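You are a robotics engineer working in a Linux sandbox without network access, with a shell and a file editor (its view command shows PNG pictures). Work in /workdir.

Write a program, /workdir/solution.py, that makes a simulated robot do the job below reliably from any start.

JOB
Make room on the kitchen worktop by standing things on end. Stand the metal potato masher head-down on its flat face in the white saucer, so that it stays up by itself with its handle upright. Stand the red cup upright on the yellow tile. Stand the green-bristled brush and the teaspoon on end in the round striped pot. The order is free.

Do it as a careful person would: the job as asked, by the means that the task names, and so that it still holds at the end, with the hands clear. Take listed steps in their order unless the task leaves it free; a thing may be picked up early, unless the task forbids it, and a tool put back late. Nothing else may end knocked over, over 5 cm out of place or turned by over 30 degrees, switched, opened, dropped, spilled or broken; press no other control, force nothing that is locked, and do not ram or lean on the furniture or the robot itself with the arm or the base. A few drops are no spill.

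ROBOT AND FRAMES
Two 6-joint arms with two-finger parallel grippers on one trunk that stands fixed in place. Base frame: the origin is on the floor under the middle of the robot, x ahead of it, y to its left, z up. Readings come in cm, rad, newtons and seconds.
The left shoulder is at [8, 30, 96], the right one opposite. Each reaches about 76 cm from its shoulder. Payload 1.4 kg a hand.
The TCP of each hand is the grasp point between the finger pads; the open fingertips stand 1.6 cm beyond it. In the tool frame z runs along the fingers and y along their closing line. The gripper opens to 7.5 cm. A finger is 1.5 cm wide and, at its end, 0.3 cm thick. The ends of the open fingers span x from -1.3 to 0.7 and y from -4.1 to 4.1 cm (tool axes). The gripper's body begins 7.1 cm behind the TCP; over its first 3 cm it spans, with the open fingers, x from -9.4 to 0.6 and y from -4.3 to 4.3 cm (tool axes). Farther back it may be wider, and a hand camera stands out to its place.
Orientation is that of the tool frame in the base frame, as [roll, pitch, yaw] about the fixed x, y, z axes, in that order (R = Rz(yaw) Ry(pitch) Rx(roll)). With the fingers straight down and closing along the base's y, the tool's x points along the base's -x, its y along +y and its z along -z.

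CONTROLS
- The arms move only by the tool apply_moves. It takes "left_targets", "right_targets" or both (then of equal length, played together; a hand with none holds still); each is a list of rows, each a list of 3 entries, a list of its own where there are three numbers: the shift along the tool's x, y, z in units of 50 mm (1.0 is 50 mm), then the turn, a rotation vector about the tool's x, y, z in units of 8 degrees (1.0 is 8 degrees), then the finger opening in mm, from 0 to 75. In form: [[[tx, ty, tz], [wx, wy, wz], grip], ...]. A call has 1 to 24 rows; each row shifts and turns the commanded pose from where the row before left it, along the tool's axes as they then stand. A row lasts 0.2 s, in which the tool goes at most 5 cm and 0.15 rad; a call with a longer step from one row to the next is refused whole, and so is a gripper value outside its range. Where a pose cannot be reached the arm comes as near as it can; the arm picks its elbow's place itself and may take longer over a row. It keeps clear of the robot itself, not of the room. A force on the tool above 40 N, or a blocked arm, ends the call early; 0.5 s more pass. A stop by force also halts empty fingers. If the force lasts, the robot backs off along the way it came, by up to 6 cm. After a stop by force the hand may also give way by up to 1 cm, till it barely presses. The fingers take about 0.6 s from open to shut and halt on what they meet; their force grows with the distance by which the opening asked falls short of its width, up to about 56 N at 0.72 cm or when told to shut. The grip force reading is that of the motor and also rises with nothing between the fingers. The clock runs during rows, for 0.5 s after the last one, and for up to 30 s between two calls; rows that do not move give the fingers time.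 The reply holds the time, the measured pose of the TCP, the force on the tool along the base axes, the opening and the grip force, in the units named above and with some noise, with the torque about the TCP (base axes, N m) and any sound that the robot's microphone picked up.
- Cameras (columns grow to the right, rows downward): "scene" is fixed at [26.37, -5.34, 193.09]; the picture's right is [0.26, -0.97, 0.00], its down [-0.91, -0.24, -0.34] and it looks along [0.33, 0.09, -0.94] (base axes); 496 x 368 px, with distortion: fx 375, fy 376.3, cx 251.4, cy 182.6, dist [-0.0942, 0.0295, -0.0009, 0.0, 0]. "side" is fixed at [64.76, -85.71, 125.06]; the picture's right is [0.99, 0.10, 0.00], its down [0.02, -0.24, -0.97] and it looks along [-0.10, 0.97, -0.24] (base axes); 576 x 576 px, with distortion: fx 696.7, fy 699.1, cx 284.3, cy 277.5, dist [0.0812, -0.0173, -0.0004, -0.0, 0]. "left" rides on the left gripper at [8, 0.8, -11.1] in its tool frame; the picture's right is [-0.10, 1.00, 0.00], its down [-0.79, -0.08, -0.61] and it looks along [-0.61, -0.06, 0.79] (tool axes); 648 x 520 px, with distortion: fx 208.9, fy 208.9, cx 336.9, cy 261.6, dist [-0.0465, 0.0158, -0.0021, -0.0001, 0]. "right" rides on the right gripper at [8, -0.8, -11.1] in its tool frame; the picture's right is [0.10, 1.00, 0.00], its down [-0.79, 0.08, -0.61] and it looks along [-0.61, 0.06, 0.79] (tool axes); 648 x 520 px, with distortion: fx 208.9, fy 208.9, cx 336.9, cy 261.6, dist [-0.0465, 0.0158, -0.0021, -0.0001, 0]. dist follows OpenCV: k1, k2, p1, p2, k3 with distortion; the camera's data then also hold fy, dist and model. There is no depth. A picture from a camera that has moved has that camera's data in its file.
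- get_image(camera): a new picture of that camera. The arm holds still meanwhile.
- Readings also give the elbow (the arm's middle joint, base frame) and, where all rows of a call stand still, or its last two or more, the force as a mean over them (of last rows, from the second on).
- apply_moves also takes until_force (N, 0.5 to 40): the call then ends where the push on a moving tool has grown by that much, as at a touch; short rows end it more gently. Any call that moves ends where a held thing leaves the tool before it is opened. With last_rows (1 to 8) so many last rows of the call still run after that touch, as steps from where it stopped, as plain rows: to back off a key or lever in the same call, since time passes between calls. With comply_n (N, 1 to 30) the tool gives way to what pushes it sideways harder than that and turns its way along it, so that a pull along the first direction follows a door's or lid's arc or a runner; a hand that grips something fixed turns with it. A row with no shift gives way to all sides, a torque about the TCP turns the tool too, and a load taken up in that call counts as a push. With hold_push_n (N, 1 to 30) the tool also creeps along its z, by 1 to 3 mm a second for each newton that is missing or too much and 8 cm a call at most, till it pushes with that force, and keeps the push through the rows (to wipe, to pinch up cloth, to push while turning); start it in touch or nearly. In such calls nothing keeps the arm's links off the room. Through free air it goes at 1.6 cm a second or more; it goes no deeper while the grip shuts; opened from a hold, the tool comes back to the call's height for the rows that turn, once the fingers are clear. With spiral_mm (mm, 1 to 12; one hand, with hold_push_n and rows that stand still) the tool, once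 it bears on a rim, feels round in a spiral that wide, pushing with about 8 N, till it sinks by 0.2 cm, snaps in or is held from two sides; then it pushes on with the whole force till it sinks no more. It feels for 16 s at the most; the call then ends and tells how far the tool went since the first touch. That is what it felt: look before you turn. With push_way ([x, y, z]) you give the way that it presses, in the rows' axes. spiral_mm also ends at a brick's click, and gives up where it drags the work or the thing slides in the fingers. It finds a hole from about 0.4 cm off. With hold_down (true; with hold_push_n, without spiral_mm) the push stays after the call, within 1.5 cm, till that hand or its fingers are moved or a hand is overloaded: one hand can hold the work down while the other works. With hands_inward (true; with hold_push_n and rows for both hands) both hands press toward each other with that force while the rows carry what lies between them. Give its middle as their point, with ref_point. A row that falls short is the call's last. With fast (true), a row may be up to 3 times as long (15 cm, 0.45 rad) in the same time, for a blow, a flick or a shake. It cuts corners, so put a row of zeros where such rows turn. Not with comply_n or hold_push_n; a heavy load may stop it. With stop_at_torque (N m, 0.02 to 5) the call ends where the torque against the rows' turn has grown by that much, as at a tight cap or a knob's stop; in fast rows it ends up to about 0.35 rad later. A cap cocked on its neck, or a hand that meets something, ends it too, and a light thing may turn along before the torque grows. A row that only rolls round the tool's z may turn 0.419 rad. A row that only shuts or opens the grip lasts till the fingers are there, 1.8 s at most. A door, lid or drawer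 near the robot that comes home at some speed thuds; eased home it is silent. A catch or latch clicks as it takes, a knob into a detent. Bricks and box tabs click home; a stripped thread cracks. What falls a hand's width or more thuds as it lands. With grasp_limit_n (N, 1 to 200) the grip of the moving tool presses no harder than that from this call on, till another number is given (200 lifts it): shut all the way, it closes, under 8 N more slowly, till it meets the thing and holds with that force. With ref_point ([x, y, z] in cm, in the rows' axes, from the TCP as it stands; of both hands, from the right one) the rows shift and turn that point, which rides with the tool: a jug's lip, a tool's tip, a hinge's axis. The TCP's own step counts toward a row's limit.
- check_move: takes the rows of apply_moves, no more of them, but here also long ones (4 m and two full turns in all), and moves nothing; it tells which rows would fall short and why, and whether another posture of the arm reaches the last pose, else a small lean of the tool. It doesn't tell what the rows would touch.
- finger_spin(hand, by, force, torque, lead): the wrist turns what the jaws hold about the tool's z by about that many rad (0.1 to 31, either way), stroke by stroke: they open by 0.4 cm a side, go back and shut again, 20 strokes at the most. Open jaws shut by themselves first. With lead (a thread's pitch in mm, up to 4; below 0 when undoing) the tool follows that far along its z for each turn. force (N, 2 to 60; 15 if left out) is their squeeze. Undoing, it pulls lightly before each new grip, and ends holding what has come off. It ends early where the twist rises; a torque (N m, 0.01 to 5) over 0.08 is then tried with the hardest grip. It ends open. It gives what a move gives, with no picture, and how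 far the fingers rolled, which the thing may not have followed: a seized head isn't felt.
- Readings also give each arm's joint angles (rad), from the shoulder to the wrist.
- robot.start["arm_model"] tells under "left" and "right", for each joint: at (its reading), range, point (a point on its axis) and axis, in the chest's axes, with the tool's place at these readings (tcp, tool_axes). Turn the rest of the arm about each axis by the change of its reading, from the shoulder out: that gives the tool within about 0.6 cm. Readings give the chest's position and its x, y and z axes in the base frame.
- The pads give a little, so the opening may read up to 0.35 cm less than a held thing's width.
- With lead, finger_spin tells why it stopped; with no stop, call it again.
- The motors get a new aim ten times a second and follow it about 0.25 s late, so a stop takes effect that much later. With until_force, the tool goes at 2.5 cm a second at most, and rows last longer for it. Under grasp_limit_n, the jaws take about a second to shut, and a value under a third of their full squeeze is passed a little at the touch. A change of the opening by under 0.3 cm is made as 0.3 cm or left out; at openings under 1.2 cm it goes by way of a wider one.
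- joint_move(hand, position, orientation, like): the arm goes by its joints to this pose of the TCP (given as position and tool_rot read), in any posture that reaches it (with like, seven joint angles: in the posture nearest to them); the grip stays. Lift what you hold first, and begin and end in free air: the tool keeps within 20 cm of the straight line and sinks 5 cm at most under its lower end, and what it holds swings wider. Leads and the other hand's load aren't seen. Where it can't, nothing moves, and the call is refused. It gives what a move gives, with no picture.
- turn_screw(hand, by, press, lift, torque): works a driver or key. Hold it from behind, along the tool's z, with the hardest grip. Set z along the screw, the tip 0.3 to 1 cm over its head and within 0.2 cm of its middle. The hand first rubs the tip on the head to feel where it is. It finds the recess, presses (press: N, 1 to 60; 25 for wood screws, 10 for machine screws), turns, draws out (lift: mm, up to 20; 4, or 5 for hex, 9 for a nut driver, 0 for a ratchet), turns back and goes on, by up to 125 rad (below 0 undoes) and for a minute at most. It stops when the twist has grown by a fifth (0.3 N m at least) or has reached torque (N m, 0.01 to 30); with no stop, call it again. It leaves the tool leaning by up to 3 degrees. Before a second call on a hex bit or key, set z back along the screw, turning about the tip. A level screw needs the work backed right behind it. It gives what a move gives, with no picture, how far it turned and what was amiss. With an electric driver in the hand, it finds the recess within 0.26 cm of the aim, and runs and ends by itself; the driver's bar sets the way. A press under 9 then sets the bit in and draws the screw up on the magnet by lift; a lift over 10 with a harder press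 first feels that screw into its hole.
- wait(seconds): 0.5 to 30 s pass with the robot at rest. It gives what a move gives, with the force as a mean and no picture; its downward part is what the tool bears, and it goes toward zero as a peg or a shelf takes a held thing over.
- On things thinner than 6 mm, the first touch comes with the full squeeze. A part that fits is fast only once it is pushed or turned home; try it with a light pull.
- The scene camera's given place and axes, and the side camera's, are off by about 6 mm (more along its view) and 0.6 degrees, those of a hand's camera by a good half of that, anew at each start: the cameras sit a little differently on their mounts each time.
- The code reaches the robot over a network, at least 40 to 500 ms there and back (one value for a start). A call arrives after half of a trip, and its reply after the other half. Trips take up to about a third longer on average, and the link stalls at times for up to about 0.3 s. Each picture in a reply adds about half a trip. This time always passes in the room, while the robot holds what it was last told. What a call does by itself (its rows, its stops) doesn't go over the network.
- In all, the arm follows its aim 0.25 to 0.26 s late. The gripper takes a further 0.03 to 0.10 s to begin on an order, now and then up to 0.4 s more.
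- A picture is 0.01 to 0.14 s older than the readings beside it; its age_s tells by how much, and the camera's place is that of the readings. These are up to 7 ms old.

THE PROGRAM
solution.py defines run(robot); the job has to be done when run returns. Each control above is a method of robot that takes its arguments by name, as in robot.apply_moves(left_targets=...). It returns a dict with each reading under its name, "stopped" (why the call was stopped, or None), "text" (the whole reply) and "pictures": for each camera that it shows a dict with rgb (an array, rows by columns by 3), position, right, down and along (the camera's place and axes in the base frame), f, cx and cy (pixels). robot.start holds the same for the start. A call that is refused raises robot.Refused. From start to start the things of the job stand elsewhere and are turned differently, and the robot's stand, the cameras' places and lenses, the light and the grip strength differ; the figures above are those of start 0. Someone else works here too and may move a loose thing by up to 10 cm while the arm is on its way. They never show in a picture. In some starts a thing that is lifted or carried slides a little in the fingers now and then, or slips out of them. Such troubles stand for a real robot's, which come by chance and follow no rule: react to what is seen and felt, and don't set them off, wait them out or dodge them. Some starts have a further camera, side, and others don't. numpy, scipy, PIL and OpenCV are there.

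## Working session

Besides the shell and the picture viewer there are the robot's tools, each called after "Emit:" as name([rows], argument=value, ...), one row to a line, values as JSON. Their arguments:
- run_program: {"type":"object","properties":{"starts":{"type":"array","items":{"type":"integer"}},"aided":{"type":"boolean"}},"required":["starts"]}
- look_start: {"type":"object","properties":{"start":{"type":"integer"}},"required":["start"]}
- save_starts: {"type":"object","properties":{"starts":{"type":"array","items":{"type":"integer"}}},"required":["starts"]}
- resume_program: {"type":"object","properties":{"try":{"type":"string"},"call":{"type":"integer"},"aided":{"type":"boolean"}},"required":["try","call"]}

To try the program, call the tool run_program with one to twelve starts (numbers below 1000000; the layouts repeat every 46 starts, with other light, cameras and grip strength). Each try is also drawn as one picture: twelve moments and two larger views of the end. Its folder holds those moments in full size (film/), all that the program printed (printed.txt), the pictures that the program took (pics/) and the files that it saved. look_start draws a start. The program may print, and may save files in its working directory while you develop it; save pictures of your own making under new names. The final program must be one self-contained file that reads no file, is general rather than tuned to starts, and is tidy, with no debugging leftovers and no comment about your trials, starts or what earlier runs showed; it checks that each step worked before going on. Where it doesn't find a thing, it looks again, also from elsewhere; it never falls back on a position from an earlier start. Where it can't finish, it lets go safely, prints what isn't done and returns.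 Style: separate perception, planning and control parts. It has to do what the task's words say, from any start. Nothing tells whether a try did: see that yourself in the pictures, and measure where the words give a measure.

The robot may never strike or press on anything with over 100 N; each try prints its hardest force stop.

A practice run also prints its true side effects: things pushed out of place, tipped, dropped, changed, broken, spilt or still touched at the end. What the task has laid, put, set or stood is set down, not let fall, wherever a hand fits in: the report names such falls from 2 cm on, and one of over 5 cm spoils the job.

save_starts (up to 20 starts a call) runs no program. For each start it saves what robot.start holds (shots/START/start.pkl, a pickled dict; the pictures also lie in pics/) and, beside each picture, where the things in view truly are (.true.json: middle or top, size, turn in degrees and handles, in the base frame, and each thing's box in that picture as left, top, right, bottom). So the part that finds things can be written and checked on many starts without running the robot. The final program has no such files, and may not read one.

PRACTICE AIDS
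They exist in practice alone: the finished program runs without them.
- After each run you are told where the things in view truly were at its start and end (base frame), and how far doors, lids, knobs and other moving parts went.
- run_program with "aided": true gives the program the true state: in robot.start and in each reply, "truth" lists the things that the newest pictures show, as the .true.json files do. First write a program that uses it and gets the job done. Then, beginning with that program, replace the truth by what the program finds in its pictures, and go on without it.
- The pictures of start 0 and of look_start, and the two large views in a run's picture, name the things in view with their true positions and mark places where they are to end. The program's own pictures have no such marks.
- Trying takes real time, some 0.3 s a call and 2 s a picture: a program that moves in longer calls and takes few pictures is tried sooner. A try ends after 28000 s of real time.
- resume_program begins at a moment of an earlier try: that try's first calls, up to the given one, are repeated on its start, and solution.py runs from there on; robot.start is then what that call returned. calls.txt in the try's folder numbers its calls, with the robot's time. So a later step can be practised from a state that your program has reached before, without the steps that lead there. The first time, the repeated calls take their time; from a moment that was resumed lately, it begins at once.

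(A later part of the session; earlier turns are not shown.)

```bash
cd /workdir; cat src/p3*.py src/p4*.py src/p5*.py
```

```text
# ======================================================================
# Perception: pictures and the cameras' calibration
# ======================================================================

def sample(image, uv):
    """Values of a float image at an array of pixels; nan off the picture."""
    flat = uv.reshape(-1, 2)
    padded = np.concatenate([flat, np.zeros((1024 - len(flat) % 1024, 2), np.float32)])
    values = cv2.remap(image, padded.reshape(-1, 1024, 2), None, cv2.INTER_LINEAR,
                       borderValue=(np.nan,) * 4)
    values = values.reshape((-1,) + image.shape[2:])
    return values[:len(flat)].reshape(uv.shape[:-1] + image.shape[2:])


def overlaps(rays, centres, radii):
    """Whether unit rays from the origin meet any of some balls."""
    least = np.sqrt(np.maximum(np.sum(centres ** 2, -1) - radii ** 2, 0))
    return (rays @ np.swapaxes(centres, -1, -2) > least[..., None, :]).any(-1)


def in_sight(points, centre, radius):
    """Whether a ball leaves points in sight from the origin."""
    length = np.einsum("...i,...i", points, points)
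    ahead = np.einsum("...i,...i", points, centre)
    share = np.clip(ahead / length, 0, 1)
    return np.sum(centre ** 2, -1) - share * (2 * ahead - share * length) > radius ** 2


class View:
    """A picture with its lens, the camera's given pose and its calibrated pose."""

    # Lowest and highest lightness, redness and yellowness, as logarithms against the wood.
    COLOURS = {"wood": ((-0.5, -0.08, -0.1), (0.4, 0.13, 0.22)),
               "white": ((-0.6, -0.3, -0.5), (9, -0.05, -0.07)),
               "pale": ((-1.2, -0.3, -0.5), (9, 0.05, 0.05)),
               "dark": ((-9, -0.3, -0.6), (-0.5, 0.15, 0.15)),
               "red": ((-9, 0.25, -9), (9, 9, 9)),
               "yellow": ((-0.9, -0.25, 0.2), (9, 0.12, 9)),
               "green": ((-9, -9, -0.3), (9, -0.23, 9))}
    SOFTNESS = np.array([0.3, 0.06, 0.08], np.float32)

    def __init__(self, camera, picture):
        self.camera = camera
        self.rgb = np.ascontiguousarray(picture["rgb"][..., :3], np.uint8)
        self.focal = (picture["f"], picture.get("fy", picture["f"]))
        self.centre = (picture["cx"], picture["cy"])
        self.dist = [float(d) for d in picture.get("dist", np.zeros(5))]
        u, _, vt = np.linalg.svd(np.array([picture[k] for k in ("right", "down", "along")]).T)
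        self.given = shift(picture["position"])
        self.given[:3, :3] = u @ vt
        self.pose = self.given
        self.joints = None
        self.slack = np.zeros(6)
        self.hidden = np.zeros(self.rgb.shape[:2], bool)
        self.features = []
        self.wood = np.zeros(3, np.float32)
        self.maps = {}

    def pixels(self, local):
        """Pixels of points in the camera's frame; those behind it fall off the picture."""
        depth = np.maximum(local[..., 2], 1e-3)
        x, y = local[..., 0] / depth, local[..., 1] / depth
        r = np.minimum(x * x + y * y, 6)
        k1, k2, p1, p2 = self.dist[:4]
        gain = 1 + r * (k1 + k2 * r) + 2 * (p1 * y + p2 * x)
        uv = np.stack([(x * gain + p2 * r) * self.focal[0] + self.centre[0],
                       (y * gain + p1 * r) * self.focal[1] + self.centre[1]], -1)
        return np.clip(uv, -3000, 3000).astype(np.float32)

    def project(self, points):
        return self.pixels((points - origin(self.pose)) @ self.pose[:3, :3])

    def hide_blocks(self, blocks):
        """Ignore convex blocks, given by their corners in the camera's frame."""
        mask = np.zeros(self.hidden.shape, np.uint8)
        for corners in blocks:
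            cv2.fillConvexPoly(mask, cv2.convexHull(np.rint(self.pixels(corners)).astype(np.int32)), 1)
        self.hidden |= cv2.dilate(mask, np.ones((5, 5), np.uint8)) > 0

    def hide_balls(self, centres, radii):
        height, width = self.hidden.shape
        rows, columns = grid(np.arange(1.5, height, 4), np.arange(1.5, width, 4))
        plane = cv2.undistortPoints((np.c_[columns, rows][:, None] - self.centre) / self.focal,
                                    np.eye(3), np.array(self.dist))[:, 0]
        covered = overlaps(unit(np.c_[plane, np.ones(len(plane))]),
                           apply(inverse(self.pose), centres), radii)
        coarse = covered.reshape(len(np.unique(rows)), -1).astype(np.uint8)
        self.hidden |= cv2.resize(coarse, (width, height), interpolation=cv2.INTER_NEAREST) > 0

    def tones(self):
        """Lightness, redness and yellowness; nan where the robot is in the way."""
        if "tones" not in self.maps:
            smooth = cv2.GaussianBlur(self.rgb.astype(np.float32), (0, 0), 0.7)
            mix = np.array([(1 / 3, 1 / 3, 1 / 3), (1, -1, 0), (0.5, 0.5, -1)], np.float32)
            self.maps["tones"] = cv2.transform(cv2.log(smooth + 20), mix)
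            self.maps["tones"][self.hidden] = np.nan
        return self.maps["tones"]

    def balance(self, otherwise):
        """Take the tone of the worktop's wood from this picture, if it shows enough of it."""
        x, y = grid(np.arange(38, 80.0), np.arange(-30, 30.0))
        tones = sample(self.tones(), self.project(np.c_[x, y, np.full(len(x), WORKTOP)]))
        tones = tones[np.isfinite(tones[:, 0])]
        woody = tones[(np.abs(tones[:, 1:] - otherwise[1:]) < (0.13, 0.22)).all(1)]
        self.wood = np.median(woody, 0) if len(woody) > 150 else otherwise

    def colour(self, name, uv):
        """How well pixels have a colour, or are busy, or are bare wood; from 0 to 1."""
        if name == "bare":
            return (1 - self.colour("busy", uv)) * self.colour("wood", uv)
        if name == "busy":
            if name not in self.maps:
                grey = cv2.log(cv2.cvtColor(self.rgb, cv2.COLOR_RGB2GRAY).astype(np.float32) + 20)
                detail = cv2.GaussianBlur(grey, (0, 0), 0.7) - cv2.GaussianBlur(grey, (0, 0), 3)
                busy = np.clip(cv2.GaussianBlur(np.abs(detail), (0, 0), 1.2) / 0.05 - 0.4, 0, 1)
                self.maps[name] = np.where(self.hidden, np.float32(np.nan), busy)
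            return sample(self.maps[name], uv)
        tones = sample(self.tones(), uv)
        low, high = np.float32(self.COLOURS[name]) + self.wood
        inside = np.minimum(tones - low, high - tones) / self.SOFTNESS
        return np.clip(np.minimum.reduce([inside[..., n] for n in range(3)]) + 0.5, 0, 1)


class Calibration:
    """Finds where the cameras and hands truly are, by bundle adjustment.

    The readings come from the motors and are degrees off. Texture on the worktop and
    the wall is matched between pictures, and the offsets and sag of the joints, the
    cameras' mounts and a little slack for each picture are fitted to the matches.
    """

    # Planes on which pictures are straightened for matching: corner, steps, size.
    PLANES = (((100, 65, WORKTOP), (0, -0.2, 0), (-0.2, 0, 0), (600, 350)),
              ((92, 75, 150), (0, -0.25, 0), (0, 0, -0.25), (560, 260)))
    # Expected sizes of the errors: of an arm and its camera's mount, the scene camera, a picture.
    ARM_SPREAD = np.r_[np.array([0.7, 0.5, 0.5, 3, 2, 3, 0.2, 0.2, 0.2]) * DEG, np.full(3, 0.2),
                       np.full(3, 0.3), np.full(3, 0.2 * DEG)]
    SCENE_SPREAD = np.r_[0.5, 0.5, 0.8, np.full(3, 0.5 * DEG)]
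    SLACK_SPREAD = np.r_[np.full(3, 0.06), np.full(3, 0.15 * DEG)]
    SPAN = {"left": slice(0, 18), "right": slice(18, 36), "scene": slice(36, 42)}
    MATCH_NOISE, FINGER_NOISE = 0.005, 0.03
    PARTNERS, MATCHES_PER_PAIR = 8, 70

    def __init__(self, mounts):
        self.mounts = mounts
        self.errors = np.zeros(42)
        self.arms = {hand: Arm(hand) for hand in HANDS}
        self.fingertips = {}
        self.views = []
        self.matches = np.zeros((0, 9))

    def mount(self, hand):
        return self.mounts[hand] @ screw(self.errors[self.SPAN[hand]][12:])

    def _camera_poses(self, views, errors, slack):
        """Poses of views that one camera took."""
        camera = views[0].camera
        if camera not in HANDS:
            return np.array([view.given for view in views]) @ screw(errors)
        tools = Arm(camera, errors[:12]).tool([view.joints for view in views])
        return tools @ screw(slack) @ self.mounts[camera] @ screw(errors[12:])

    def place(self, view):
        """Give a new view its pose from what is known so far."""
        if view.camera in HANDS:
            view.joints = Arm(view.camera).joints(view.given @ inverse(self.mounts[view.camera]))
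        errors = self.errors[self.SPAN[view.camera]]
        view.pose = self._camera_poses([view], errors, view.slack)[0]

    def _features(self, view, plane):
        """Rays, descriptors and places of the features on a straightened picture."""
        corner, across, down = (np.array(v, float) for v in plane[:3])
        cols, rows = np.meshgrid(*map(np.arange, plane[3]))
        uv = view.project(corner + cols[..., None] * across + rows[..., None] * down)
        grey = cv2.cvtColor(view.rgb, cv2.COLOR_RGB2GRAY)
        flat = cv2.remap(grey, uv, None, cv2.INTER_CUBIC, borderMode=cv2.BORDER_REPLICATE)
        free = cv2.remap((~view.hidden).astype(np.uint8), uv, None, cv2.INTER_NEAREST)
        sift = cv2.SIFT_create(contrastThreshold=0.012)
        found = sift.detect(flat, cv2.erode(free, np.ones((9, 9), np.uint8)))
        keys = list({key.pt: key for key in found}.values())
        if len(keys) < 5:
            return None
        for key in keys:
            key.angle = 0
        keys, words = sift.compute(flat, keys)
        spots = np.array([key.pt for key in keys]) - 0.25
        places = corner + spots[:, :1] * across + spots[:, 1:] * down
        rays = unit(apply(inverse(view.pose), places))
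        return rays, np.sqrt(words / words.sum(1, keepdims=True)), places.astype(np.float32)

    def _match(self, i, j):
        """Rows of: both views' numbers, both rays, and a flag for lying on the worktop."""
        rows = [np.zeros((0, 9))]
        for a, b in zip(self.views[i].features, self.views[j].features):
            if a is None or b is None:
                continue
            cost = 2 - 2 * a[1] @ b[1].T
            gap = np.sum(a[2] ** 2, 1)[:, None] + np.sum(b[2] ** 2, 1) - 2 * a[2] @ b[2].T
            cost[gap > 14 ** 2] = 9
            best, lowest = cost.argmin(1), np.partition(cost, 1, 1)
            mutual = cost.argmin(0)[best] == np.arange(len(best))
            good = np.flatnonzero(mutual & (lowest[:, 0] < np.minimum(0.2, 0.55 * lowest[:, 1])))
            good = good[np.linspace(0, len(good) - 1, min(len(good), self.MATCHES_PER_PAIR),
                                    dtype=int)]
            rows.append(np.c_[np.tile([i, j], (len(good), 1)), a[0][good], b[0][best[good]],
                              self._bare(self.views[i], a[2][good])])
        return np.concatenate(rows)

    @staticmethod
    def _bare(view, places):
        """Whether places on a matching plane are plain wood of the worktop."""
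        near = (places[:, 2] == WORKTOP) & (places[:, 0] > 38) & (places[:, 0] < 78)
        around = view.project(places[:, None] + ring(0.7, 0, 6)[0])
        return near & (view.colour("wood", around).mean(1) > 0.8)

    def add(self, view):
        view.features = [self._features(view, plane) for plane in self.PLANES]
        new = len(self.views)
        self.views.append(view)
        pairs = [self._match(new, old) for old in range(new)
                 if np.linalg.norm(origin(view.pose) - origin(self.views[old].pose)) > 2.5]
        pairs.sort(key=len, reverse=True)
        others = [p for p in pairs[self.PARTNERS:] if len(p) and p[0, 1] == 0]
        self.matches = np.concatenate([self.matches] + pairs[:self.PARTNERS] + others)

    def _misfit(self, p1, a, p2, b):
        """Angles by which matches miss: across their epipolar line, and along it
        if they lie on the worktop."""
        base = p2 - p1 + 1e-6
        n1, n2 = np.cross(base, a), np.cross(base, b)
        across = np.sum(n1 * b, 1) / np.sqrt(np.sum(n1 ** 2 + n2 ** 2, 1))
        level = unit(base[:, :2])
        spots, blur = [], 0
        for p, ray in ((p1, a), (p2, b)):
            fall = np.minimum(ray[:, 2], -0.05)
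            length = (WORKTOP - p[:, 2]) / fall
            spots.append(p[:, :2] + ray[:, :2] * length[:, None])
            blur = blur + length ** 2 * (1 + (np.sum(ray[:, :2] * level, 1) / fall) ** 2)
        return np.stack([across, np.sum((spots[0] - spots[1]) * level, 1) / np.sqrt(blur)])

    def _match_equations(self, tolerance):
        """Weighted misfits and their derivatives by a small twist of each camera."""
        poses = np.array([view.pose for view in self.views])
        ends = self.matches[:, :2].astype(int).T
        rays = (self.matches[:, 2:5], self.matches[:, 5:8])

        def place(camera_poses, end):
            pose = camera_poses[ends[end]]
            return origin(pose), np.einsum("nij,nj->ni", pose[:, :3, :3], rays[end])

        first, second = place(poses, 0), place(poses, 1)
        misfit = self._misfit(*first, *second)
        nudged = [poses @ screw(step) for step in np.eye(6) * 1e-6]
        slopes = np.stack([self._misfit(*place(p, 0), *second) for p in nudged]
                          + [self._misfit(*first, *place(p, 1)) for p in nudged], -1)
        weight = 1 / (1 + np.cumsum(misfit ** 2, 0) / tolerance ** 2) / self.MATCH_NOISE
        weight[1] *= self.matches[:, 8]
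        slopes = (slopes - misfit[..., None]) * weight[..., None] / 1e-6
        columns = np.tile((ends.T[:, :, None] * 6 + np.arange(6)).ravel(), 2)
        matrix = sparse.csr_matrix((slopes.ravel(), columns, np.arange(0, slopes.size + 1, 12)),
                                   shape=(misfit.size, 6 * len(poses)))
        return (matrix.T @ matrix).toarray(), matrix.T @ (misfit * weight).ravel()

    def _pose_slopes(self):
        """Derivatives of the views' poses by the errors and by their slack."""
        count = len(self.views)
        slopes = np.zeros((count, 6, 42 + 6 * count))
        for camera, span in self.SPAN.items():
            numbers = [n for n, view in enumerate(self.views) if view.camera == camera]
            if not numbers:
                continue
            views, errors = [self.views[n] for n in numbers], self.errors[span]
            slack = np.array([view.slack for view in views])
            nudged = [self._camera_poses(views, errors + step, slack)
                      for step in np.eye(len(errors)) * 1e-6]
            nudged += [self._camera_poses(views, errors, slack + step) for step in np.eye(6) * 1e-6]
            twists = unscrew(inverse(np.array([view.pose for view in views])) @ np.array(nudged))
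            for n, twist in zip(numbers, twists.transpose(1, 2, 0) / 1e-6):
                slopes[n, :, span] = twist[:, :-6]
                slopes[n, :, 42 + 6 * n:48 + 6 * n] = twist[:, -6:]
        return slopes.reshape(6 * count, -1)

    def adjust(self, tolerances):
        """One Gauss-Newton step for each tolerance, beyond which a match counts as wrong."""
        spread = np.r_[self.ARM_SPREAD, self.ARM_SPREAD, self.SCENE_SPREAD,
                       np.tile(self.SLACK_SPREAD, len(self.views))]
        for tolerance in tolerances:
            x = np.concatenate([self.errors] + [view.slack for view in self.views])
            chain = self._pose_slopes()
            normal, gradient = self._match_equations(tolerance)
            normal = chain.T @ normal @ chain + np.diag(spread ** -2)
            gradient = chain.T @ gradient + x / spread ** 2
            for hand, (point, seen) in self.fingertips.items():
                part = slice(self.SPAN[hand].start + 12, self.SPAN[hand].stop)
                nudged = self.mounts[hand] @ screw(x[part] + np.eye(6) * 1e-6)
                now = apply(inverse(self.mount(hand)), point)
                slopes = (apply(inverse(nudged), point) - now).T / 1e-6 / self.FINGER_NOISE
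                normal[part, part] += slopes.T @ slopes
                gradient[part] += slopes.T @ (now - seen) / self.FINGER_NOISE
            x -= np.linalg.solve(normal, gradient)
            self.errors = x[:42]
            self.arms = {hand: Arm(hand, x[self.SPAN[hand]][:12]) for hand in HANDS}
            for view, slack in zip(self.views, x[42:].reshape(-1, 6)):
                view.slack = slack
                errors = self.errors[self.SPAN[view.camera]]
                view.pose = self._camera_poses([view], errors, slack)[0]




# ======================================================================
# Perception: fitting shapes to pictures
# ======================================================================

class Sight:
    """The evidence that one view gives for poses of a shape.

    The poses are given in a frame; screens are balls that hide what lies behind them.
    """

    def __init__(self, view, shape, frame=np.eye(4), screens=(), lying=True):
        self.view, self.shape = view, shape
        self.frame = inverse(view.pose) @ frame
        self.screens = [(apply(inverse(view.pose), centre).astype(np.float32), radius)
                        for centre, radius in screens]
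        self.spots = [group for group in shape.spots if lying or group[0] not in ("wood", "bare")]

    def _open(self, points):
        """Whether the screens leave points in the camera's frame in sight."""
        return np.all([in_sight(points, *screen) for screen in self.screens], 0)

    def edges(self, poses, reach):
        """For each edge probe, by how much the contrast across it exceeds that along it.

        Pixels as far as reach to either side are compared. Unseen probes give nan.
        """
        local = (self.frame @ poses).astype(np.float32)
        points, tangents, wide, thick, normals = self.shape.edges.transpose(1, 0, 2)
        rays = points - origin(inverse(local))[:, None]
        out = np.cross(tangents, rays)
        distance = np.sqrt(np.einsum("...i,...i", out, out)) + 1e-6
        extent = np.hypot(*(np.einsum("nmi,mi->nm", out, axis) for axis in (wide, thick))) / distance
        extent /= np.sqrt(np.maximum(1 - (extent / distance) ** 2, 0.2))
        least = (local[:, 2, :3] @ points.T + local[:, 2, 3:]) * (reach / self.view.focal[0])
        extent = np.where(extent > 0, np.maximum(extent, least), 0)
        outline = points + out * (extent / distance)[..., None]
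        seen = apply(local, outline)
        uv = self.view.pixels(seen)
        along = reach * unit(self.view.pixels(apply(local, outline + 0.2 * tangents)) - uv)
        contrasts = []
        for step in (along[..., ::-1] * np.float32([1, -1]), along):
            change = sample(self.view.tones(), uv + step) - sample(self.view.tones(), uv - step)
            contrasts.append(1 / (1 + 4 * np.sqrt(change ** 2 @ np.float32([1, 4, 3]))))
        front = np.einsum("nmi,mi->nm", rays, normals) <= 0
        return np.where(front & self._open(seen), contrasts[1] - contrasts[0], np.nan)

    def colours(self, poses):
        """How many colour probes are seen, and how well all the colours agree, from 0 to 1."""
        local = (self.frame @ poses).astype(np.float32)
        camera = origin(inverse(local))
        count, groups, agreement = (np.zeros(len(poses)) for _ in range(3))
        for colour, points, normals in self.spots:
            seen = apply(local, points)
            fit = self.view.colour(colour, self.view.pixels(seen))
            valid = (camera @ normals.T >= np.sum(points * normals, 1)) & self._open(seen)
            valid &= np.isfinite(fit)
            number = valid.sum(1)
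            mean = np.where(valid, fit, 0).sum(1) / np.maximum(number, 1)
            agreement += np.log(0.05 + 0.95 * mean) * (number > 0)
            groups += number > 0
            count += number
        return count * (groups / max(len(self.spots), 1)), np.exp(agreement / np.maximum(groups, 1))


class Fit:
    """Searches for the pose with which a shape best explains some sights."""

    CHANCE_COLOUR, CHANCE_EDGE, KEPT = 0.4, 0.1, 12

    def __init__(self, sights):
        self.sights = sights
        self.random = np.random.default_rng(0)

    def score(self, poses, reach=None):
        """Evidence beyond chance, summed over the probes; without reach, of colours alone."""
        flat = poses.reshape(-1, 4, 4)
        total = np.zeros(len(flat))
        for sight in self.sights:
            count, agreement = sight.colours(flat)
            total += count * (agreement - self.CHANCE_COLOUR)
            if reach:
                total += np.nansum(sight.edges(flat, reach) - self.CHANCE_EDGE, 1)
        return total.reshape(poses.shape[:-2])

    def quality(self, pose):
        """How many whole outlines the sights add up to, and how well edges and colours agree."""
        edges = np.array([sight.edges(pose[None], 1.2)[0] for sight in self.sights])
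        count, agreement = np.array([sight.colours(pose[None]) for sight in self.sights])[..., 0].T
        seen = np.isfinite(edges).sum()
        return (seen / edges.shape[1], np.nansum(edges) / max(seen, 1),
                count @ agreement / count.sum() if count.any() else 1.0)

    def refine(self, pivots, tails, spread, reaches=(3, 2.5, 2, 1.5, 1.2, 1.2, 1.2), tries=96):
        """Best poses of the form pivot @ screw(twist) @ tail, and their scores.

        A cross-entropy search from each pivot, for twists of about the given spread.
        """
        count = len(pivots)
        best = np.zeros((count, 1, 6))
        steps = self.random.normal(size=(count, 3 * tries, 6))
        for reach in reaches:
            steps[:, 0] = 0
            twists = best + steps
            scores = self.score(pivots[:, None] @ screw(twists * spread) @ tails[:, None], reach)
            scores -= 0.1 * np.sum(twists ** 2 * (spread > 0), -1)
            kept = np.take_along_axis(twists, np.argsort(-scores, 1)[:, :self.KEPT, None], 1)
            best = kept[:, :1]
            steps = self.random.normal(size=(count, tries, self.KEPT)) @ (kept - best)
            steps *= self.random.uniform(0.3, 1.2, (count, tries, 1)) / np.sqrt(self.KEPT)
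        return pivots @ screw(best[:, 0] * spread) @ tails, scores.max(1)

    def search(self, pivots, tails, spread, seeds=8):
        """The best pose near any of many guesses, each a pivot with its tail."""
        poses = pivots @ tails
        chosen = np.argsort(-self.score(poses))[:1500]
        scores = self.score(poses[chosen], 3)
        marks = apply(poses[chosen], self.sights[0].shape.edges[::12, 0])
        picks = []
        for _ in range(seeds):
            picks.append(chosen[scores.argmax()])
            scores[np.linalg.norm(marks - marks[scores.argmax()], axis=-1).max(1) < 2.5] = -np.inf
        poses, scores = self.refine(pivots[picks], tails[picks], spread, (3, 2.5, 2, 1.5), 48)
        tail = tails[picks][scores.argmax(), None]
        return self.refine(poses[scores.argmax()] @ inverse(tail), tail, spread / 3)[0][0]
```

```bash
cd /workdir; cat src/p6*.py
```

```text
# ======================================================================
# Perception: what is where
# ======================================================================

@dataclass(eq=False)
class Thing:
    """A shape with what is believed of it.

    pose is where it was last seen, and views are the pictures taken since it last moved.
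    While a hand holds it, grasp is its pose in that hand's tool frame.
    """
    shape: Shape
    play: float = 0.0
    pose: np.ndarray = None
    lost: bool = True
    stowed: bool = False
    views: list = field(default_factory=list)
    hand: str = None
    grasp: np.ndarray = None

    @property
    def name(self):
        return self.shape.name

    def points(self, pose=None):
        return apply(self.pose if pose is None else pose, self.shape.hull)


class World:
    """Keeps track of the things. play is the turn that a coarse search may be off by."""

    AREA = ((28, -48), (85, 48))
    # Where things can lie, from the hob's front knob: up to its edge, the sink and the tins.
    BARE = ((-15, -74), (33, -4))
    GUESSES = 40000
    TILE_TOP, SAUCER_FLOOR, POT_FLOOR, POT_RIM = 1.2, 0.45, 0.6, 11.9

    def __init__(self):
        self.hob = Thing(hob_shape(), 1 * DEG)
        self.pot = Thing(pot_shape())
        self.saucer = Thing(saucer_shape())
        self.tile = Thing(tile_shape(), 8 * DEG)
        self.masher = Thing(masher_shape(), 20 * DEG)
        self.cup = Thing(cup_shape(), 25 * DEG)
        self.brush = Thing(brush_shape(), 8 * DEG)
        self.spoon = Thing(spoon_shape(), 8 * DEG)
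        self.loose = [self.pot, self.saucer, self.tile, self.masher, self.cup, self.brush, self.spoon]
        self.random = np.random.default_rng(0)

    def standing(self):
        return [thing for thing in self.loose if thing.pose is not None and not thing.hand]

    def screens(self, *seen):
        """Balls that stand for the bulky things, other than those that are to be seen."""
        return [(apply(thing.pose, thing.shape.middle * UP), radius)
                for thing, radius in ((self.pot, 6.3), (self.cup, 3.7))
                if not (thing.lost or thing.hand or thing in seen)]

    def _fit(self, thing, views):
        return Fit([Sight(view, thing.shape, screens=self.screens(thing)) for view in views])

    @staticmethod
    def _telling(thing, views, pose, count):
        """The views that show most of a thing, sharpest first."""
        points = thing.shape.edges[:, 0]

        def worth(view):
            uv = view.project(apply(pose, points))
            shown = np.mean(sample(np.float32(~view.hidden), uv) > 0.5)
            return shown * view.focal[0] / np.linalg.norm(origin(view.pose) - origin(pose))

        rated = sorted(((worth(view), view) for view in views), key=lambda pair: -pair[0])
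        return [view for value, view in rated[:count] if value > 1.2]

    def _settled(self, thing, views):
        """The believed pose, moved a little along the worktop to fit the views."""
        pivot = shift(origin(thing.pose))
        spread = np.array([0.2, 0.2, 0, 0, 0, thing.play / 5])
        return self._fit(thing, views).refine(pivot[None], (inverse(pivot) @ thing.pose)[None],
                                              spread, (2, 1.5, 1.2, 1.2, 1.2), 64)[0][0]

    def _support(self, places):
        """Height of what a cup or a masher would stand on at some places."""
        height = np.full(len(places), WORKTOP)
        for base, radius, top in ((self.tile, 5, self.TILE_TOP), (self.saucer, 3, self.SAUCER_FLOOR)):
            if base.pose is not None:
                height += top * (np.linalg.norm(places - base.pose[:2, 3], axis=1) < radius)
        return height

    def _guesses(self, thing):
        """Pivots and resting poses, spread over the places where a thing can be."""
        on_bare = thing is not self.hob and not self.hob.lost
        low, high = np.array(self.BARE) + self.hob.pose[:2, 3] if on_bare else self.AREA
        places = self.random.uniform(low, high, (self.GUESSES, 2))
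        turned = thing.play > 2 * DEG
        upright = thing in (self.cup, self.masher)
        heights = self._support(places) if upright else WORKTOP
        pivots = shift(*places.T, heights) @ turn("z", turned * self.random.uniform(-4, 4, len(places)))
        rests = thing.shape.rests if thing.pose is not None else thing.shape.rests[:1]
        tails = rests[self.random.integers(len(rests), size=len(places))]
        if thing is self.spoon:
            points = apply(pivots @ tails, np.array([(-5, 0, 0.2), (0, 0, 1), (4.7, 0, 1)]))
            free = np.ones(len(places), bool)
            for other in set(self.standing()) - {thing}:
                gaps = other.shape.distance(apply(inverse(other.pose), points))
                free &= np.median(gaps, 1) > 1.2
            pivots, tails = pivots[free], tails[free]
        return pivots, tails

    def _search(self, thing):
        fit = self._fit(thing, thing.views[-12:])
        pose = fit.search(*self._guesses(thing), np.array([0.7, 0.7, 0, 0, 0, thing.play]))
        views = self._telling(thing, thing.views, pose, 5)
        if views:
            seen, edges, colours = self._fit(thing, views).quality(pose)
            note("search", thing.name, pose, seen, edges, colours)
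            if seen > 0.5 and edges > 0.17 and colours > 0.6 and edges + colours / 2 > 0.6:
                thing.pose, thing.lost = pose, False

    def _follow(self, thing, fresh):
        """Check that a thing is still where it was, and refine that; else mark it lost."""
        views = self._telling(thing, fresh, thing.pose, 4)
        if not views:
            return
        pose = self._settled(thing, views)
        seen, edges, colours = self._fit(thing, views).quality(pose)
        note("follow", thing.name, pose, seen, edges, colours)
        if seen < 0.3:
            return
        if edges + colours / 2 < 0.45:
            thing.lost, thing.views = True, []
            return
        if np.abs(thing.points(pose) - thing.points()).max() > 1 if thing.shape.solid else False:
            thing.pose, thing.views = pose, []
        thing.views += views
        thing.pose = self._settled(thing, self._telling(thing, thing.views, thing.pose, 5) or views)

    def update(self, fresh):
        for thing in [self.hob] + self.loose:
            if thing.hand or thing.stowed:
                continue
            if not thing.lost:
                self._follow(thing, fresh)
            if thing.lost:
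                thing.views += fresh
                self._search(thing)

    def rim_around(self, points):
        """The height below which points are hidden in the pot."""
        inside = np.linalg.norm(points[:, :2] - self.pot.pose[:2, 3], axis=1) < 6
        return WORKTOP - 1 + inside * (self.POT_RIM + 1.5)

    def set_down(self, thing, pose, base):
        """Note that a thing has been let go of, on a base or on the bare worktop."""
        thing.hand, thing.views, thing.stowed = None, [], base is self.pot
        if not thing.stowed:
            rests = thing.shape.rests
            rest = rests[np.argmax(rests[:, 2, :3] @ pose[2, :3])]
            level = pose @ inverse(rest)
            height = self._support(level[None, :2, 3])[0] if base else WORKTOP
            heading = np.arctan2(level[1, 0], level[0, 0])
            pose = shift(*level[:2, 3], height) @ turn("z", heading) @ rest
        thing.pose = pose

    def in_place(self, thing):
        """Whether a thing has been seen to stand where the job wants it."""
        if thing.lost or thing.hand:
            return False
        if thing in (self.spoon, self.brush):
            return thing.stowed
        base, reach = (self.saucer, 1.5) if thing is self.masher else (self.tile, 2.5)
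        return bool(not base.lost and thing.pose[2, 2] > 0.99 and apart(thing.pose, base.pose) < reach)

    def follow_grasp(self, thing, views, tool):
        """Measure how a held thing sits in the hand; false if it isn't seen there."""
        fit = Fit([Sight(view, thing.shape, tool, self.screens(thing), False) for view in views])
        slides = self.random.normal(size=(1500, 6)) * [1.0, 0, 0.7, 0, 10 * DEG, 0]
        slides[:300] /= 5
        grasp = fit.search(screw(slides), np.tile(thing.grasp, (len(slides), 1, 1)),
                           np.r_[0.3, 0.15, 0.3, np.array([1.5, 2, 1.5]) * DEG], seeds=4)
        seen, edges, colours = fit.quality(grasp)
        note("grasp", thing.name, tool @ grasp, seen, edges, colours, unscrew(grasp @ inverse(thing.grasp)))
        if seen > 0.3 and edges > 0.15 and colours > 0.45:
            thing.grasp = grasp
            return True
        return False


class Eyes:
    """Takes pictures, calibrates with them and tells the world."""

    def __init__(self, robot, motion):
        self.robot, self.motion = robot, motion
        self.world = World()
        self.lenses = {hand: View(hand, robot.start["pictures"][hand]) for hand in HANDS}
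        self.calibration = Calibration({hand: inverse(motion.aim[hand]) @ self.lenses[hand].given
                                        for hand in HANDS})
        for hand in HANDS:
            self._hide_hand(self.lenses[hand])
        self.woods = {camera: [np.float32([5.15, 0.15, 0.2])] for camera in HANDS + ("scene",)}

    def balls(self, hand):
        links = self.calibration.arms[hand].links(self.motion.joints[hand])
        return Body.centres(links, self.motion.width[hand])

    def tool(self, hand):
        return self.calibration.arms[hand].tool(self.motion.joints[hand])

    def _hide_hand(self, view):
        camera = inverse(self.calibration.mount(view.camera))
        view.hide_blocks(apply(camera, block) for block in Body.blocks(self.motion.width[view.camera]))

    def picture(self, camera):
        """A new view; a hand's is taken again if its arm had not come to rest."""
        for _ in range(3):
            reply = self.robot.get_image(camera=camera)
            view = View(camera, reply["pictures"][camera])
            self.calibration.place(view)
            if camera not in HANDS or self.motion.rests_at(camera, view.joints):
                break
        for hand in HANDS:
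            part = Body.LINKS if hand == camera else slice(None)
            view.hide_balls(self.balls(hand)[part], Body.RADII[part] + 0.3)
        if camera in HANDS:
            self._hide_hand(view)
        view.balance(np.median(self.woods[camera], 0))
        self.woods[camera].append(view.wood)
        self.calibration.add(view)
        note("picture", camera, view, reply.get("truth"))
        return view

    def calibrate(self):
        """The first calibration, from a varied set of pictures taken with open hands."""
        fingers = fingers_shape()
        tip = 1.6 * UP
        for hand in HANDS:
            view = copy.copy(self.lenses[hand])
            shots = [other.rgb for other in self.calibration.views if other.camera == hand]
            view.rgb = np.mean(shots, 0).astype(np.uint8)
            view.pose, view.hidden, view.maps = self.calibration.mounts[hand], 0 * view.hidden > 0, {}
            fit = Fit([Sight(view, fingers)])
            spread = np.r_[np.full(3, 0.3), np.zeros(3)]
            starts = np.tile(np.eye(4), (4, 1, 1))
            poses, scores = fit.refine(starts, starts, spread, (5, 4, 3, 2, 1.5, 1.2, 1.2))
            pose = poses[scores.argmax()]
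            note("fingers", hand, pose, *fit.quality(pose))
            if fit.quality(pose)[1] > 0.2:
                self.calibration.fingertips[hand] = tip, apply(inverse(view.pose) @ pose, tip)
        self.calibration.adjust([0.05, 0.03, 0.02, 0.01, 0.006, 0.004, 0.003, 0.003, 0.003])
        self.world.update(self.calibration.views[1:])

    def look(self, *cameras):
        for view in self.calibration.views:
            view.maps.clear()
        fresh = [self.picture(camera) for camera in cameras]
        if len(self.calibration.matches):
            self.calibration.adjust([0.008, 0.004, 0.003])
        self.world.update(fresh)
        return fresh
```

```bash
cd /workdir; cat src/p7*.py
```

```text
# ======================================================================
# Planning: free space, routes and viewpoints
# ======================================================================

class Space:
    """Where one arm can go, as things stand."""

    FAR = 1e3
    # Boxes around the fixed kitchen, from the hob's front knob: the worktop, the hob, its
    # knobs and grates, what stands along the wall, the boiler, the tap and the side counter.
    KITCHEN = np.array([((-14.7, -FAR, -FAR), (FAR, FAR, 0)), ((-7.3, -5.3, -FAR), (FAR, FAR, 0.8)),
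                        ((-1.8, -1.8, -FAR), (FAR, 1.8, 3.6)), ((-5, 7, -FAR), (FAR, FAR, 6)),
                        ((30, -FAR, -FAR), (FAR, FAR, FAR)), ((8, -FAR, 43), (FAR, FAR, FAR)),
                        ((16, -FAR, -FAR), (FAR, -86, FAR)), ((-FAR, -FAR, -FAR), (FAR, -101, FAR))])
    TRUNK = np.array([((-FAR, -FAR, -FAR), (12, FAR, 99))])
    UNSEEN = np.array([((28, -FAR, -FAR), (FAR, FAR, 104)), ((48, -FAR, -FAR), (FAR, FAR, FAR)),
                       ((-FAR, -FAR, -FAR), (FAR, -62, FAR))])
    PADDING = np.where(np.arange(len(Body.RADII)) < len(Body.RADII) + Body.FINGERS.start, 0.8, 0)
    BERTH, STEP = 3.0, 1.5

    def __init__(self, eyes, hand, other_balls=None):
        world = eyes.world
        self.eyes, self.hand, self.arm = eyes, hand, eyes.calibration.arms[hand]
        self.things = world.standing()
        self.load = next((thing for thing in world.loose if thing.hand == hand), None)
        self.other = eyes.balls(opposite(hand)) if other_balls is None else other_balls
        boxes = [self.TRUNK]
        if world.hob.pose is not None:
            boxes.append(self.KITCHEN + origin(world.hob.pose))
        if any(thing.pose is None for thing in (world.hob, world.masher, world.pot)):
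            boxes.append(self.UNSEEN)
        self.boxes = np.concatenate(boxes)
        self.random = np.random.default_rng(0)

    def room(self, points, ignore=()):
        """Distance from points to the nearest obstacle, the other arm included."""
        gaps = np.full(points.shape[:-1], self.FAR)
        for low, high in self.boxes:
            gaps = np.minimum(gaps, np.maximum(low - points, points - high).max(-1))
        for thing in self.things:
            near = np.linalg.norm(points - apply(thing.pose, thing.shape.middle), axis=-1) < 24
            if thing not in ignore and near.any():
                local = apply(inverse(thing.pose), points[near])
                gaps[near] = np.minimum(gaps[near], thing.shape.distance(local))
        radii = np.resize(Body.RADII, len(self.other)) + 2
        low, high = self.other.min(0) - 14, self.other.max(0) + 14
        near = ((points > low) & (points < high)).all(-1)
        if near.any():
            gaps[near] = np.minimum(gaps[near], (cdist(points[near], self.other) - radii).min(1))
        return gaps

    def clearance(self, q, opening, load=None, ignore=()):
        """Least gap around the arm, and around the points of a load in its tool frame."""
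        links = self.arm.links(q)
        gaps = self.room(Body.centres(links, opening), ignore) - Body.RADII - self.PADDING
        if load is not None:
            gaps = np.concatenate([gaps, self.room(apply(links[-1], load), ignore)], -1)
        return np.where(self.arm.leeway(q) > -0.02, gaps.min(-1), -self.FAR)

    def _margin(self, corners, opening, load):
        """By how much a path keeps its berth, which may narrow toward its two ends."""
        path = subdivide(corners, lambda q: Body.centres(self.arm.links(q), opening), self.STEP)
        gaps = self.clearance(path, opening, load)
        steps = np.arange(len(path))
        wanted = np.minimum(gaps[0] + 0.1 * steps, gaps[-1] + 0.1 * steps[::-1]) - 0.3
        return np.min(gaps - np.minimum(wanted, self.BERTH))

    def route(self, start, goal, opening):
        """Corners of a free path in joint space, or None."""
        load = None if self.load is None else apply(self.load.grasp, self.load.shape.hull)
        if self._margin([start, goal], opening, load) >= 0:
            return [start, goal]
        shares = self.random.uniform(0, 1, (1500, 1))
        scales = self.random.uniform(0.1, 0.8, (1500, 1))
        stops = start + shares * (goal - start) + scales * self.random.normal(size=(1500, 6))
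        stops = stops[self.arm.leeway(stops) > 0.05]
        stops = stops[self.clearance(stops, opening, load) > self.BERTH]
        weights = np.array([2, 2, 1.5, 1, 1, 0.5])
        out, on = (np.linalg.norm((stops - end) * weights, axis=1) for end in (start, goal))
        from_start, to_goal = [], []
        for n in np.argsort(out + on)[:150]:
            stop = stops[n]
            first, second = (self._margin([end, stop], opening, load) >= 0 for end in (start, goal))
            if first and second:
                return [start, stop, goal]
            from_start += [stop] * int(first)
            to_goal += [stop] * int(second)
        for a, b in itertools.product(from_start[:8], to_goal[:8]):
            if self._margin([a, b], opening, load) >= 0:
                return [start, a, b, goal]
        return None

    def viewpoints(self, points, direction, screens, unlike=()):
        """Postures whose camera sees the points, best first.

        Good ones are close, lie in the direction from the points and differ from those in unlike.
        """
        q = self.random.uniform([-1.1, -0.8, 0.5, -1.4, -1.2, -1.8], [1.1, 1.7, 2.7, 1.4, 1.2, 1.8],
                                (60000, 6))
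        tools = self.arm.tool(q)
        ahead = (tools[:, 0, 3] > 24) & (np.abs(tools[:, 2, 3] - 113) < 17) & (tools[:, 2, 2] < 0.3)
        q, cameras = q[ahead], tools[ahead] @ self.eyes.calibration.mount(self.hand)
        lens = self.eyes.lenses[self.hand]
        clear = cv2.erode(np.float32(~lens.hidden), np.ones((25, 25)), borderValue=0)
        shown = sample(clear, lens.pixels(apply(inverse(cameras), points))) > 0.5
        q, cameras, shown = (a[shown.mean(1) > 0.6] for a in (q, cameras, shown))
        eye = origin(cameras)[:, None]
        rays = unit(points - eye)
        own = Body.centres(self.arm.links(q), 7.5)[:, Body.LINKS]
        shown &= ~overlaps(rays, own - eye, Body.RADII[Body.LINKS] + 0.5)
        shown &= ~overlaps(rays, self.other - eye, np.resize(Body.RADII, len(self.other)) + 0.3)
        for centre, radius in screens:
            shown &= in_sight(points - eye, (centre - eye), radius)
        toward = eye[:, 0] - points.mean(0)
        cost = np.maximum(np.linalg.norm(toward, axis=1), 20) * (2 - unit(toward) @ unit(direction))
        cost += 120 * (1 - shown.mean(1)) + 2 * np.abs(q - self.eyes.motion.joints[self.hand]).max(1)
        for earlier in unlike:
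            cost += 40 * np.exp(-np.sum((q - earlier) ** 2, 1) / 1.5)
        q = q[np.argsort(cost)[:3000]]
        return q[self.clearance(q, 7.5) > self.BERTH]


# ======================================================================
# Planning: grasps and placements
# ======================================================================

APPROACH, LIFT, RETREAT = 7.0, 3.0, 6.0


@dataclass
class Hold:
    """Ways to grip a thing, with the width that the fingers must pass and a cost.

    tools are the tool's poses in the thing's frame before the fingers shut, seated after.
    Holds of one kind end up seated alike.
    """
    tools: np.ndarray
    seated: np.ndarray
    width: np.ndarray
    cost: np.ndarray
    kind: np.ndarray

    def __getitem__(self, index):
        return Hold(*(values[index] for values in vars(self).values()))

    def cheapest(self):
        """The cheapest possible hold of each kind."""
        order = ranked(self.cost)
        return self[order[np.sort(np.unique(self.kind[order], return_index=True)[1])]]


def ranked(cost):
    """The numbers of the finite costs, lowest first."""
    return np.argsort(cost)[:np.isfinite(cost).sum()]


def strain(arm, q):
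    """A cost that grows toward the joints' ends, and is infinite beyond them."""
    leeway = arm.leeway(q)
    return np.where(leeway > 0.02, 1.5 * np.clip(1 - leeway / 0.3, 0, 1) ** 2, np.inf)


def crowding(gap, least):
    """A cost that grows as a gap narrows, and is infinite below the least."""
    return np.where(gap >= least, 2 * np.clip(1 - (gap - least) / 1.2, 0, 1) ** 2, np.inf)


def spread_for(width):
    """The opening with which the fingers pass over a width."""
    return np.minimum(width + 2.0, 7.5)


def pinches(thing, places, closings, slants, depth=0.0):
    """Holds at places (x, y, z, width, cost), from all round each closing direction.

    closings turn the closing line from the thing's y about its z. slants (a pose and a cost
    each) set the hand askew, which the fingers straighten out as they shut. The place comes to
    lie depth beyond the TCP, or as much more as the worktop demands.
    """
    places = np.array(places, float)
    skews, skew_costs = map(np.array, zip(*slants))
    p, closing, angle, s = grid(range(len(places)), np.array(closings) * DEG,
                                np.arange(0, 360, 5) * DEG, range(len(slants)))
    aimed = turn("z", closing) @ turn("y", angle)
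    tools = shift(places[p, :3]) @ skews[s] @ aimed
    height, down, aslant = (thing.pose @ tools)[:, 2, [3, 2, 1]].T * np.c_[[1, -1, 1]]
    tip_z, tip_radius = Body.FINGER[0, 1:]
    missing = WORKTOP + tip_radius + np.abs(aslant) * places[p, 3] / 2 - height
    depths = np.maximum(depth, tip_z + missing / np.maximum(down, 0.1))
    back = shift(0, 0, -depths)
    hold = Hold(tools @ back, shift(places[p, :3]) @ aimed @ back, places[p, 3],
                places[p, 4] + skew_costs[s], np.arange(len(p)) // len(slants))
    return hold[(depths < 1.5) & (down > -0.1)]


def holds(world, thing):
    """All ways to grip a thing as it lies or stands now."""
    if thing is world.cup:
        return pinches(thing, [(0, 0, 3.8, 6.3, 0), (0, 0, 4.5, 6.3, 0.2), (0, 0, 5.1, 6.4, 0.8)],
                       range(0, 360, 10), [(np.eye(4), 0)], 0.2)
    if thing is world.masher:
        edgewise = abs(thing.pose[2, 1]) > 0.7
        places = [(0, 0, z, 2.0, abs(z - 16) / 10) for z in np.arange(11, 23, 1.5)]
        return pinches(thing, places, (90, 270) if edgewise else (0, 180),
                       [(turn("z", a * DEG), (a / 25) ** 2) for a in range(-30, 31, 6)])
    slants = [(turn("z", a * DEG) @ turn("x", b * DEG), (a / 12) ** 2 + (b / 8) ** 2)
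              for a in (-16, -8, 0, 8, 16) for b in (-14, -7, 0, 7, 14)]
    if thing is world.brush:
        places = [(x, 0, 0.55, 1.9, 0) for x in (-7, -5, -4, -3, -1, 1)]
        places += [(2.2, 0, 0.55, 2.3, 0), (3.2, 0, 0.55, 2.3, 0), (5.2, 0, 0.55, 3.4, 0.5)]
    else:
        places = [(-5.5, 0, 0.18, 0.7, 0.8), (-4.7, 0, 0.27, 0.7, 0.3), (-4, 0, 0.35, 0.7, 0),
                  (-3.2, 0, 0.5, 0.7, 0), (-2.4, 0, 0.63, 0.7, 0), (0, 0, 1.0, 0.45, 0.5),
                  (4.8, 0, 1.0, 2.9, 2)]
    return pinches(thing, places, (0, 180), slants)


def pick_costs(space, thing, poses, hold):
    """What it costs an arm to approach, grip and lift a thing at poses, one for each hold."""
    tools = poses @ hold.tools
    stops = [tools @ shift(0, 0, -back) for back in (0, 2.5, APPROACH)] + [shift(LIFT * UP) @ tools]
    q = space.arm.joints(np.stack(stops, 1))
    cost = strain(space.arm, q).max(1)
    for width in np.unique(hold.width[np.isfinite(cost)]):
        some = np.flatnonzero((hold.width == width) & np.isfinite(cost))
        opening = spread_for(width)
        into_thing = hold.tools[some] @ inverse(tools[some])
        balls = apply(into_thing[:, None], Body.centres(space.arm.links(q[some, :2]), opening))
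        to_thing = thing.shape.distance(balls) - Body.RADII - space.PADDING
        # Judged a little higher too, since the fingertips may touch the worktop.
        raised = space.arm.joints(shift(0.9 * UP) @ tools[some])
        cost[some] += crowding(space.clearance(raised, opening, ignore=[thing]), 0.3)
        cost[some] += crowding(space.clearance(q[some, 0], opening, ignore=[thing]), -0.6) / 10
        cost[some] += crowding(space.clearance(q[some, 2], 7.5, ignore=[thing]), 1.0) / 2
        cost[some] += crowding(to_thing.min((1, 2)), 0.1) / 2
    return cost


@dataclass
class Berth:
    """Where a thing is to stand on a base, coming in from rise above it.

    stances are its upright poses, with costs. Each of the variants is an offset and a lean
    along the hand's heading, a height to let go at, and a cost.
    """
    base: Thing
    floor: float
    rise: float
    stances: list
    variants: np.ndarray

    @property
    def centre(self):
        return origin(self.base.pose) + self.floor * UP

    def placements(self, thing, hold):
        """Tool poses that set a thing down here: the holds' numbers, the poses and the costs."""
        numbers, tools, costs = [], [], []
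        heading, variant = grid(np.arange(-100, 101, 8) * DEG, range(len(self.variants)))
        aside, lean, height, cost = self.variants[variant].T
        for stance, stance_cost in self.stances:
            points = apply(stance, thing.shape.hull)
            foot = points[points[:, 2] < points[:, 2].min() + 0.5]
            low, high = foot.min(0), foot.max(0)
            held = shift(-np.r_[(low + high)[:2] / 2, low[2]]) @ stance @ hold.seated
            forward = held[:, :3, 2] * (1, 1, 0) - 0.01 * held[:, :3, 0]
            facing_ahead = turn("z", -np.arctan2(forward[:, 1], forward[:, 0]))
            raised = height + np.abs(np.sin(lean)) * (high - low)[:2].min() / 2
            spots = shift(self.centre) @ turn("z", heading) @ shift(aside, 0, raised) @ turn("y", lean)
            fitting = np.flatnonzero(held[:, 2, 2] < 0.2)
            tools.append((spots @ (facing_ahead @ held)[fitting, None]).reshape(-1, 4, 4))
            numbers.append(np.repeat(fitting, len(spots)))
            costs.append(np.tile(cost + stance_cost, len(fitting)))
        return np.concatenate(numbers), np.concatenate(tools), np.concatenate(costs)


def berth(world, thing):
    """Where the job wants a thing."""
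    upright = [(np.eye(4), 0)]
    if thing is world.masher:
        return Berth(world.saucer, world.SAUCER_FLOOR, LIFT, upright, np.zeros((1, 4)))
    if thing is world.cup:
        aside, lean = grid((0, -1, -1.8), np.array([0, -6, -12]) * DEG)
        return Berth(world.tile, world.TILE_TOP, LIFT, upright,
                     np.c_[aside, lean, 0 * lean, aside ** 2 + 15 * np.abs(lean)])
    # The spoon is to lean away from the hand, which leaves the near side to the brush.
    ends, best_aside, best_lean = ((0, 1), 0.7, 6 * DEG) if thing is world.spoon else ((1.5, 0), -0.7, 0)
    stances = [(turn("y", side * 90 * DEG), cost) for side, cost in zip((1, -1), ends)]
    aside, lean, height = grid((-0.7, 0, 0.7), np.array([-6, 0, 6]) * DEG, (0.2, 0.8, 1.4))
    cost = np.abs(aside - best_aside) + 5 * np.abs(lean - best_lean) + 1.5 * height
    return Berth(world.pot, world.POT_FLOOR, world.POT_RIM + 1.5, stances,
                 np.c_[aside, lean, height, cost])


@dataclass
class Layby:
    """Poses on the bare worktop, with costs, in which a thing may be laid down for a new grip."""
    poses: np.ndarray
    costs: np.ndarray
    base, centre, rise = None, WORKTOP * UP, LIFT

    def placements(self, thing, hold):
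        numbers, spots = grid(np.arange(len(hold.cost)), np.arange(len(self.poses)))
        return numbers, self.poses[spots] @ hold.seated[numbers], self.costs[spots]


def best_placements(space, thing, place, hold, near=None):
    """The holds with which an arm can set a thing down, cheapest first, and their tool poses."""
    numbers, tools, cost = place.placements(thing, hold)
    q = space.arm.joints(tools)
    cost = cost + hold.cost[numbers] + 0.3 * np.abs(q[:, 4:]).sum(1) + strain(space.arm, q)
    if near is not None:
        cost += 2 * np.abs(q - near).max(1)
    opening = spread_for(np.median(hold.width)) if len(hold.width) else 0

    def along(some, rises, least):
        """The cost of the way in and out for some placements."""
        path = shift(rises[:, None] * UP) @ tools[some, None]
        q = space.arm.joints(np.concatenate([path, tools[some, None] @ shift(0, 0, -RETREAT)], 1))
        points = apply(path @ inverse(hold.seated[numbers[some], None]), thing.shape.hull[:20])
        points[..., 2] = np.maximum(points[..., 2], place.centre[2] + 1.5)
        gaps = space.clearance(q, opening, ignore=[thing]).min(1)
        return (strain(space.arm, q).max(1) + crowding(gaps, least)
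                + crowding(space.room(points, ignore=[thing]).min((1, 2)), 0.2))

    total = np.full(len(cost), np.inf)
    hopeful = ranked(cost)[:12000]
    lift = 0.9 * (place.base is None)
    for some in np.array_split(hopeful, len(hopeful) // 1000 + 1):
        total[some] = cost[some] + along(some, np.array([lift]), 0.3)
    some = ranked(total)[:1500]
    total = cost[some] + along(some, np.linspace(lift, place.rise, int(place.rise // 3) + 1), 0.3)
    order = ranked(total)
    order = order[np.sort(np.unique(numbers[some[order]], return_index=True)[1])]
    return replace(hold[numbers[some[order]]], cost=total[order]), tools[some[order]]


@dataclass
class Plan:
    """One hand takes a thing with a hold and sets it down at a place."""
    hand: str
    hold: Hold
    place: object


class Planner:
    """Chooses hand and hold for a thing. It may go by way of a layby, for a better grip."""

    DETOUR = 2.5

    def __init__(self, eyes, rests):
        self.eyes, self.world, self.rests = eyes, eyes.world, rests
        self.random = np.random.default_rng(0)

    def _spaces(self):
        """Each arm's free space while the other one rests."""
        arms = self.eyes.calibration.arms
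        return [Space(self.eyes, hand, Body.centres(arms[other].links(self.rests[other]), 7.5))
                for hand, other in zip(HANDS, HANDS[::-1])]

    def free_poses(self, thing, count):
        """Poses on the bare worktop that leave room around a thing, lying as it does now."""
        low, high = np.array(self.world.BARE) + self.world.hob.pose[:2, 3]
        places = self.random.uniform(low, high, (count, 2))
        rests = thing.shape.rests
        rest = rests[np.argmax(rests[:, 2, :3] @ thing.pose[2, :3])]
        poses = shift(*places.T, WORKTOP) @ turn("z", self.random.uniform(-np.pi, np.pi, count)) @ rest
        points = apply(poses, thing.shape.hull)
        free = ((points[..., :2] > low + 2.5) & (points[..., :2] < high - 2.5)).all((1, 2))
        for other in self.world.standing():
            if other is not thing:
                free &= other.shape.distance(apply(inverse(other.pose), points)).min(1) > 2.5
        return poses[free]

    def _layby(self, thing, hold, spaces):
        """The poses from which a thing can best be taken to its berth."""
        poses = self.free_poses(thing, 6000)
        costs = np.full(len(poses), np.inf)
        for space in spaces:
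            good = best_placements(space, thing, berth(self.world, thing), hold.cheapest())[0][:25]
            spots, numbers = grid(np.arange(len(poses)), np.arange(len(good.cost)))
            if len(spots):
                picks = pick_costs(space, thing, poses[spots], good[numbers]) + good.cost[numbers]
                costs = np.minimum(costs, picks.reshape(len(poses), -1).min(1))
        best = ranked(costs)[:60]
        return Layby(poses[best], costs[best] + self.DETOUR)

    def plans(self, thing, may_detour):
        """Plans for a thing, cheapest first."""
        hold, spaces = holds(self.world, thing), self._spaces()
        picks = [replace(hold, cost=hold.cost + pick_costs(space, thing, thing.pose, hold)).cheapest()
                 for space in spaces]

        def toward(place):
            found = [best_placements(space, thing, place, pick)[0] for space, pick in zip(spaces, picks)]
            return [Plan(hand, good[n], place) for hand, good in zip(HANDS, found)
                    for n in range(len(good.cost))]

        plans = toward(berth(self.world, thing))
        if not plans or may_detour and min(plan.hold.cost for plan in plans) > 2 * self.DETOUR:
            plans += toward(self._layby(thing, hold, spaces))
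        return sorted(plans, key=lambda plan: plan.hold.cost)
```

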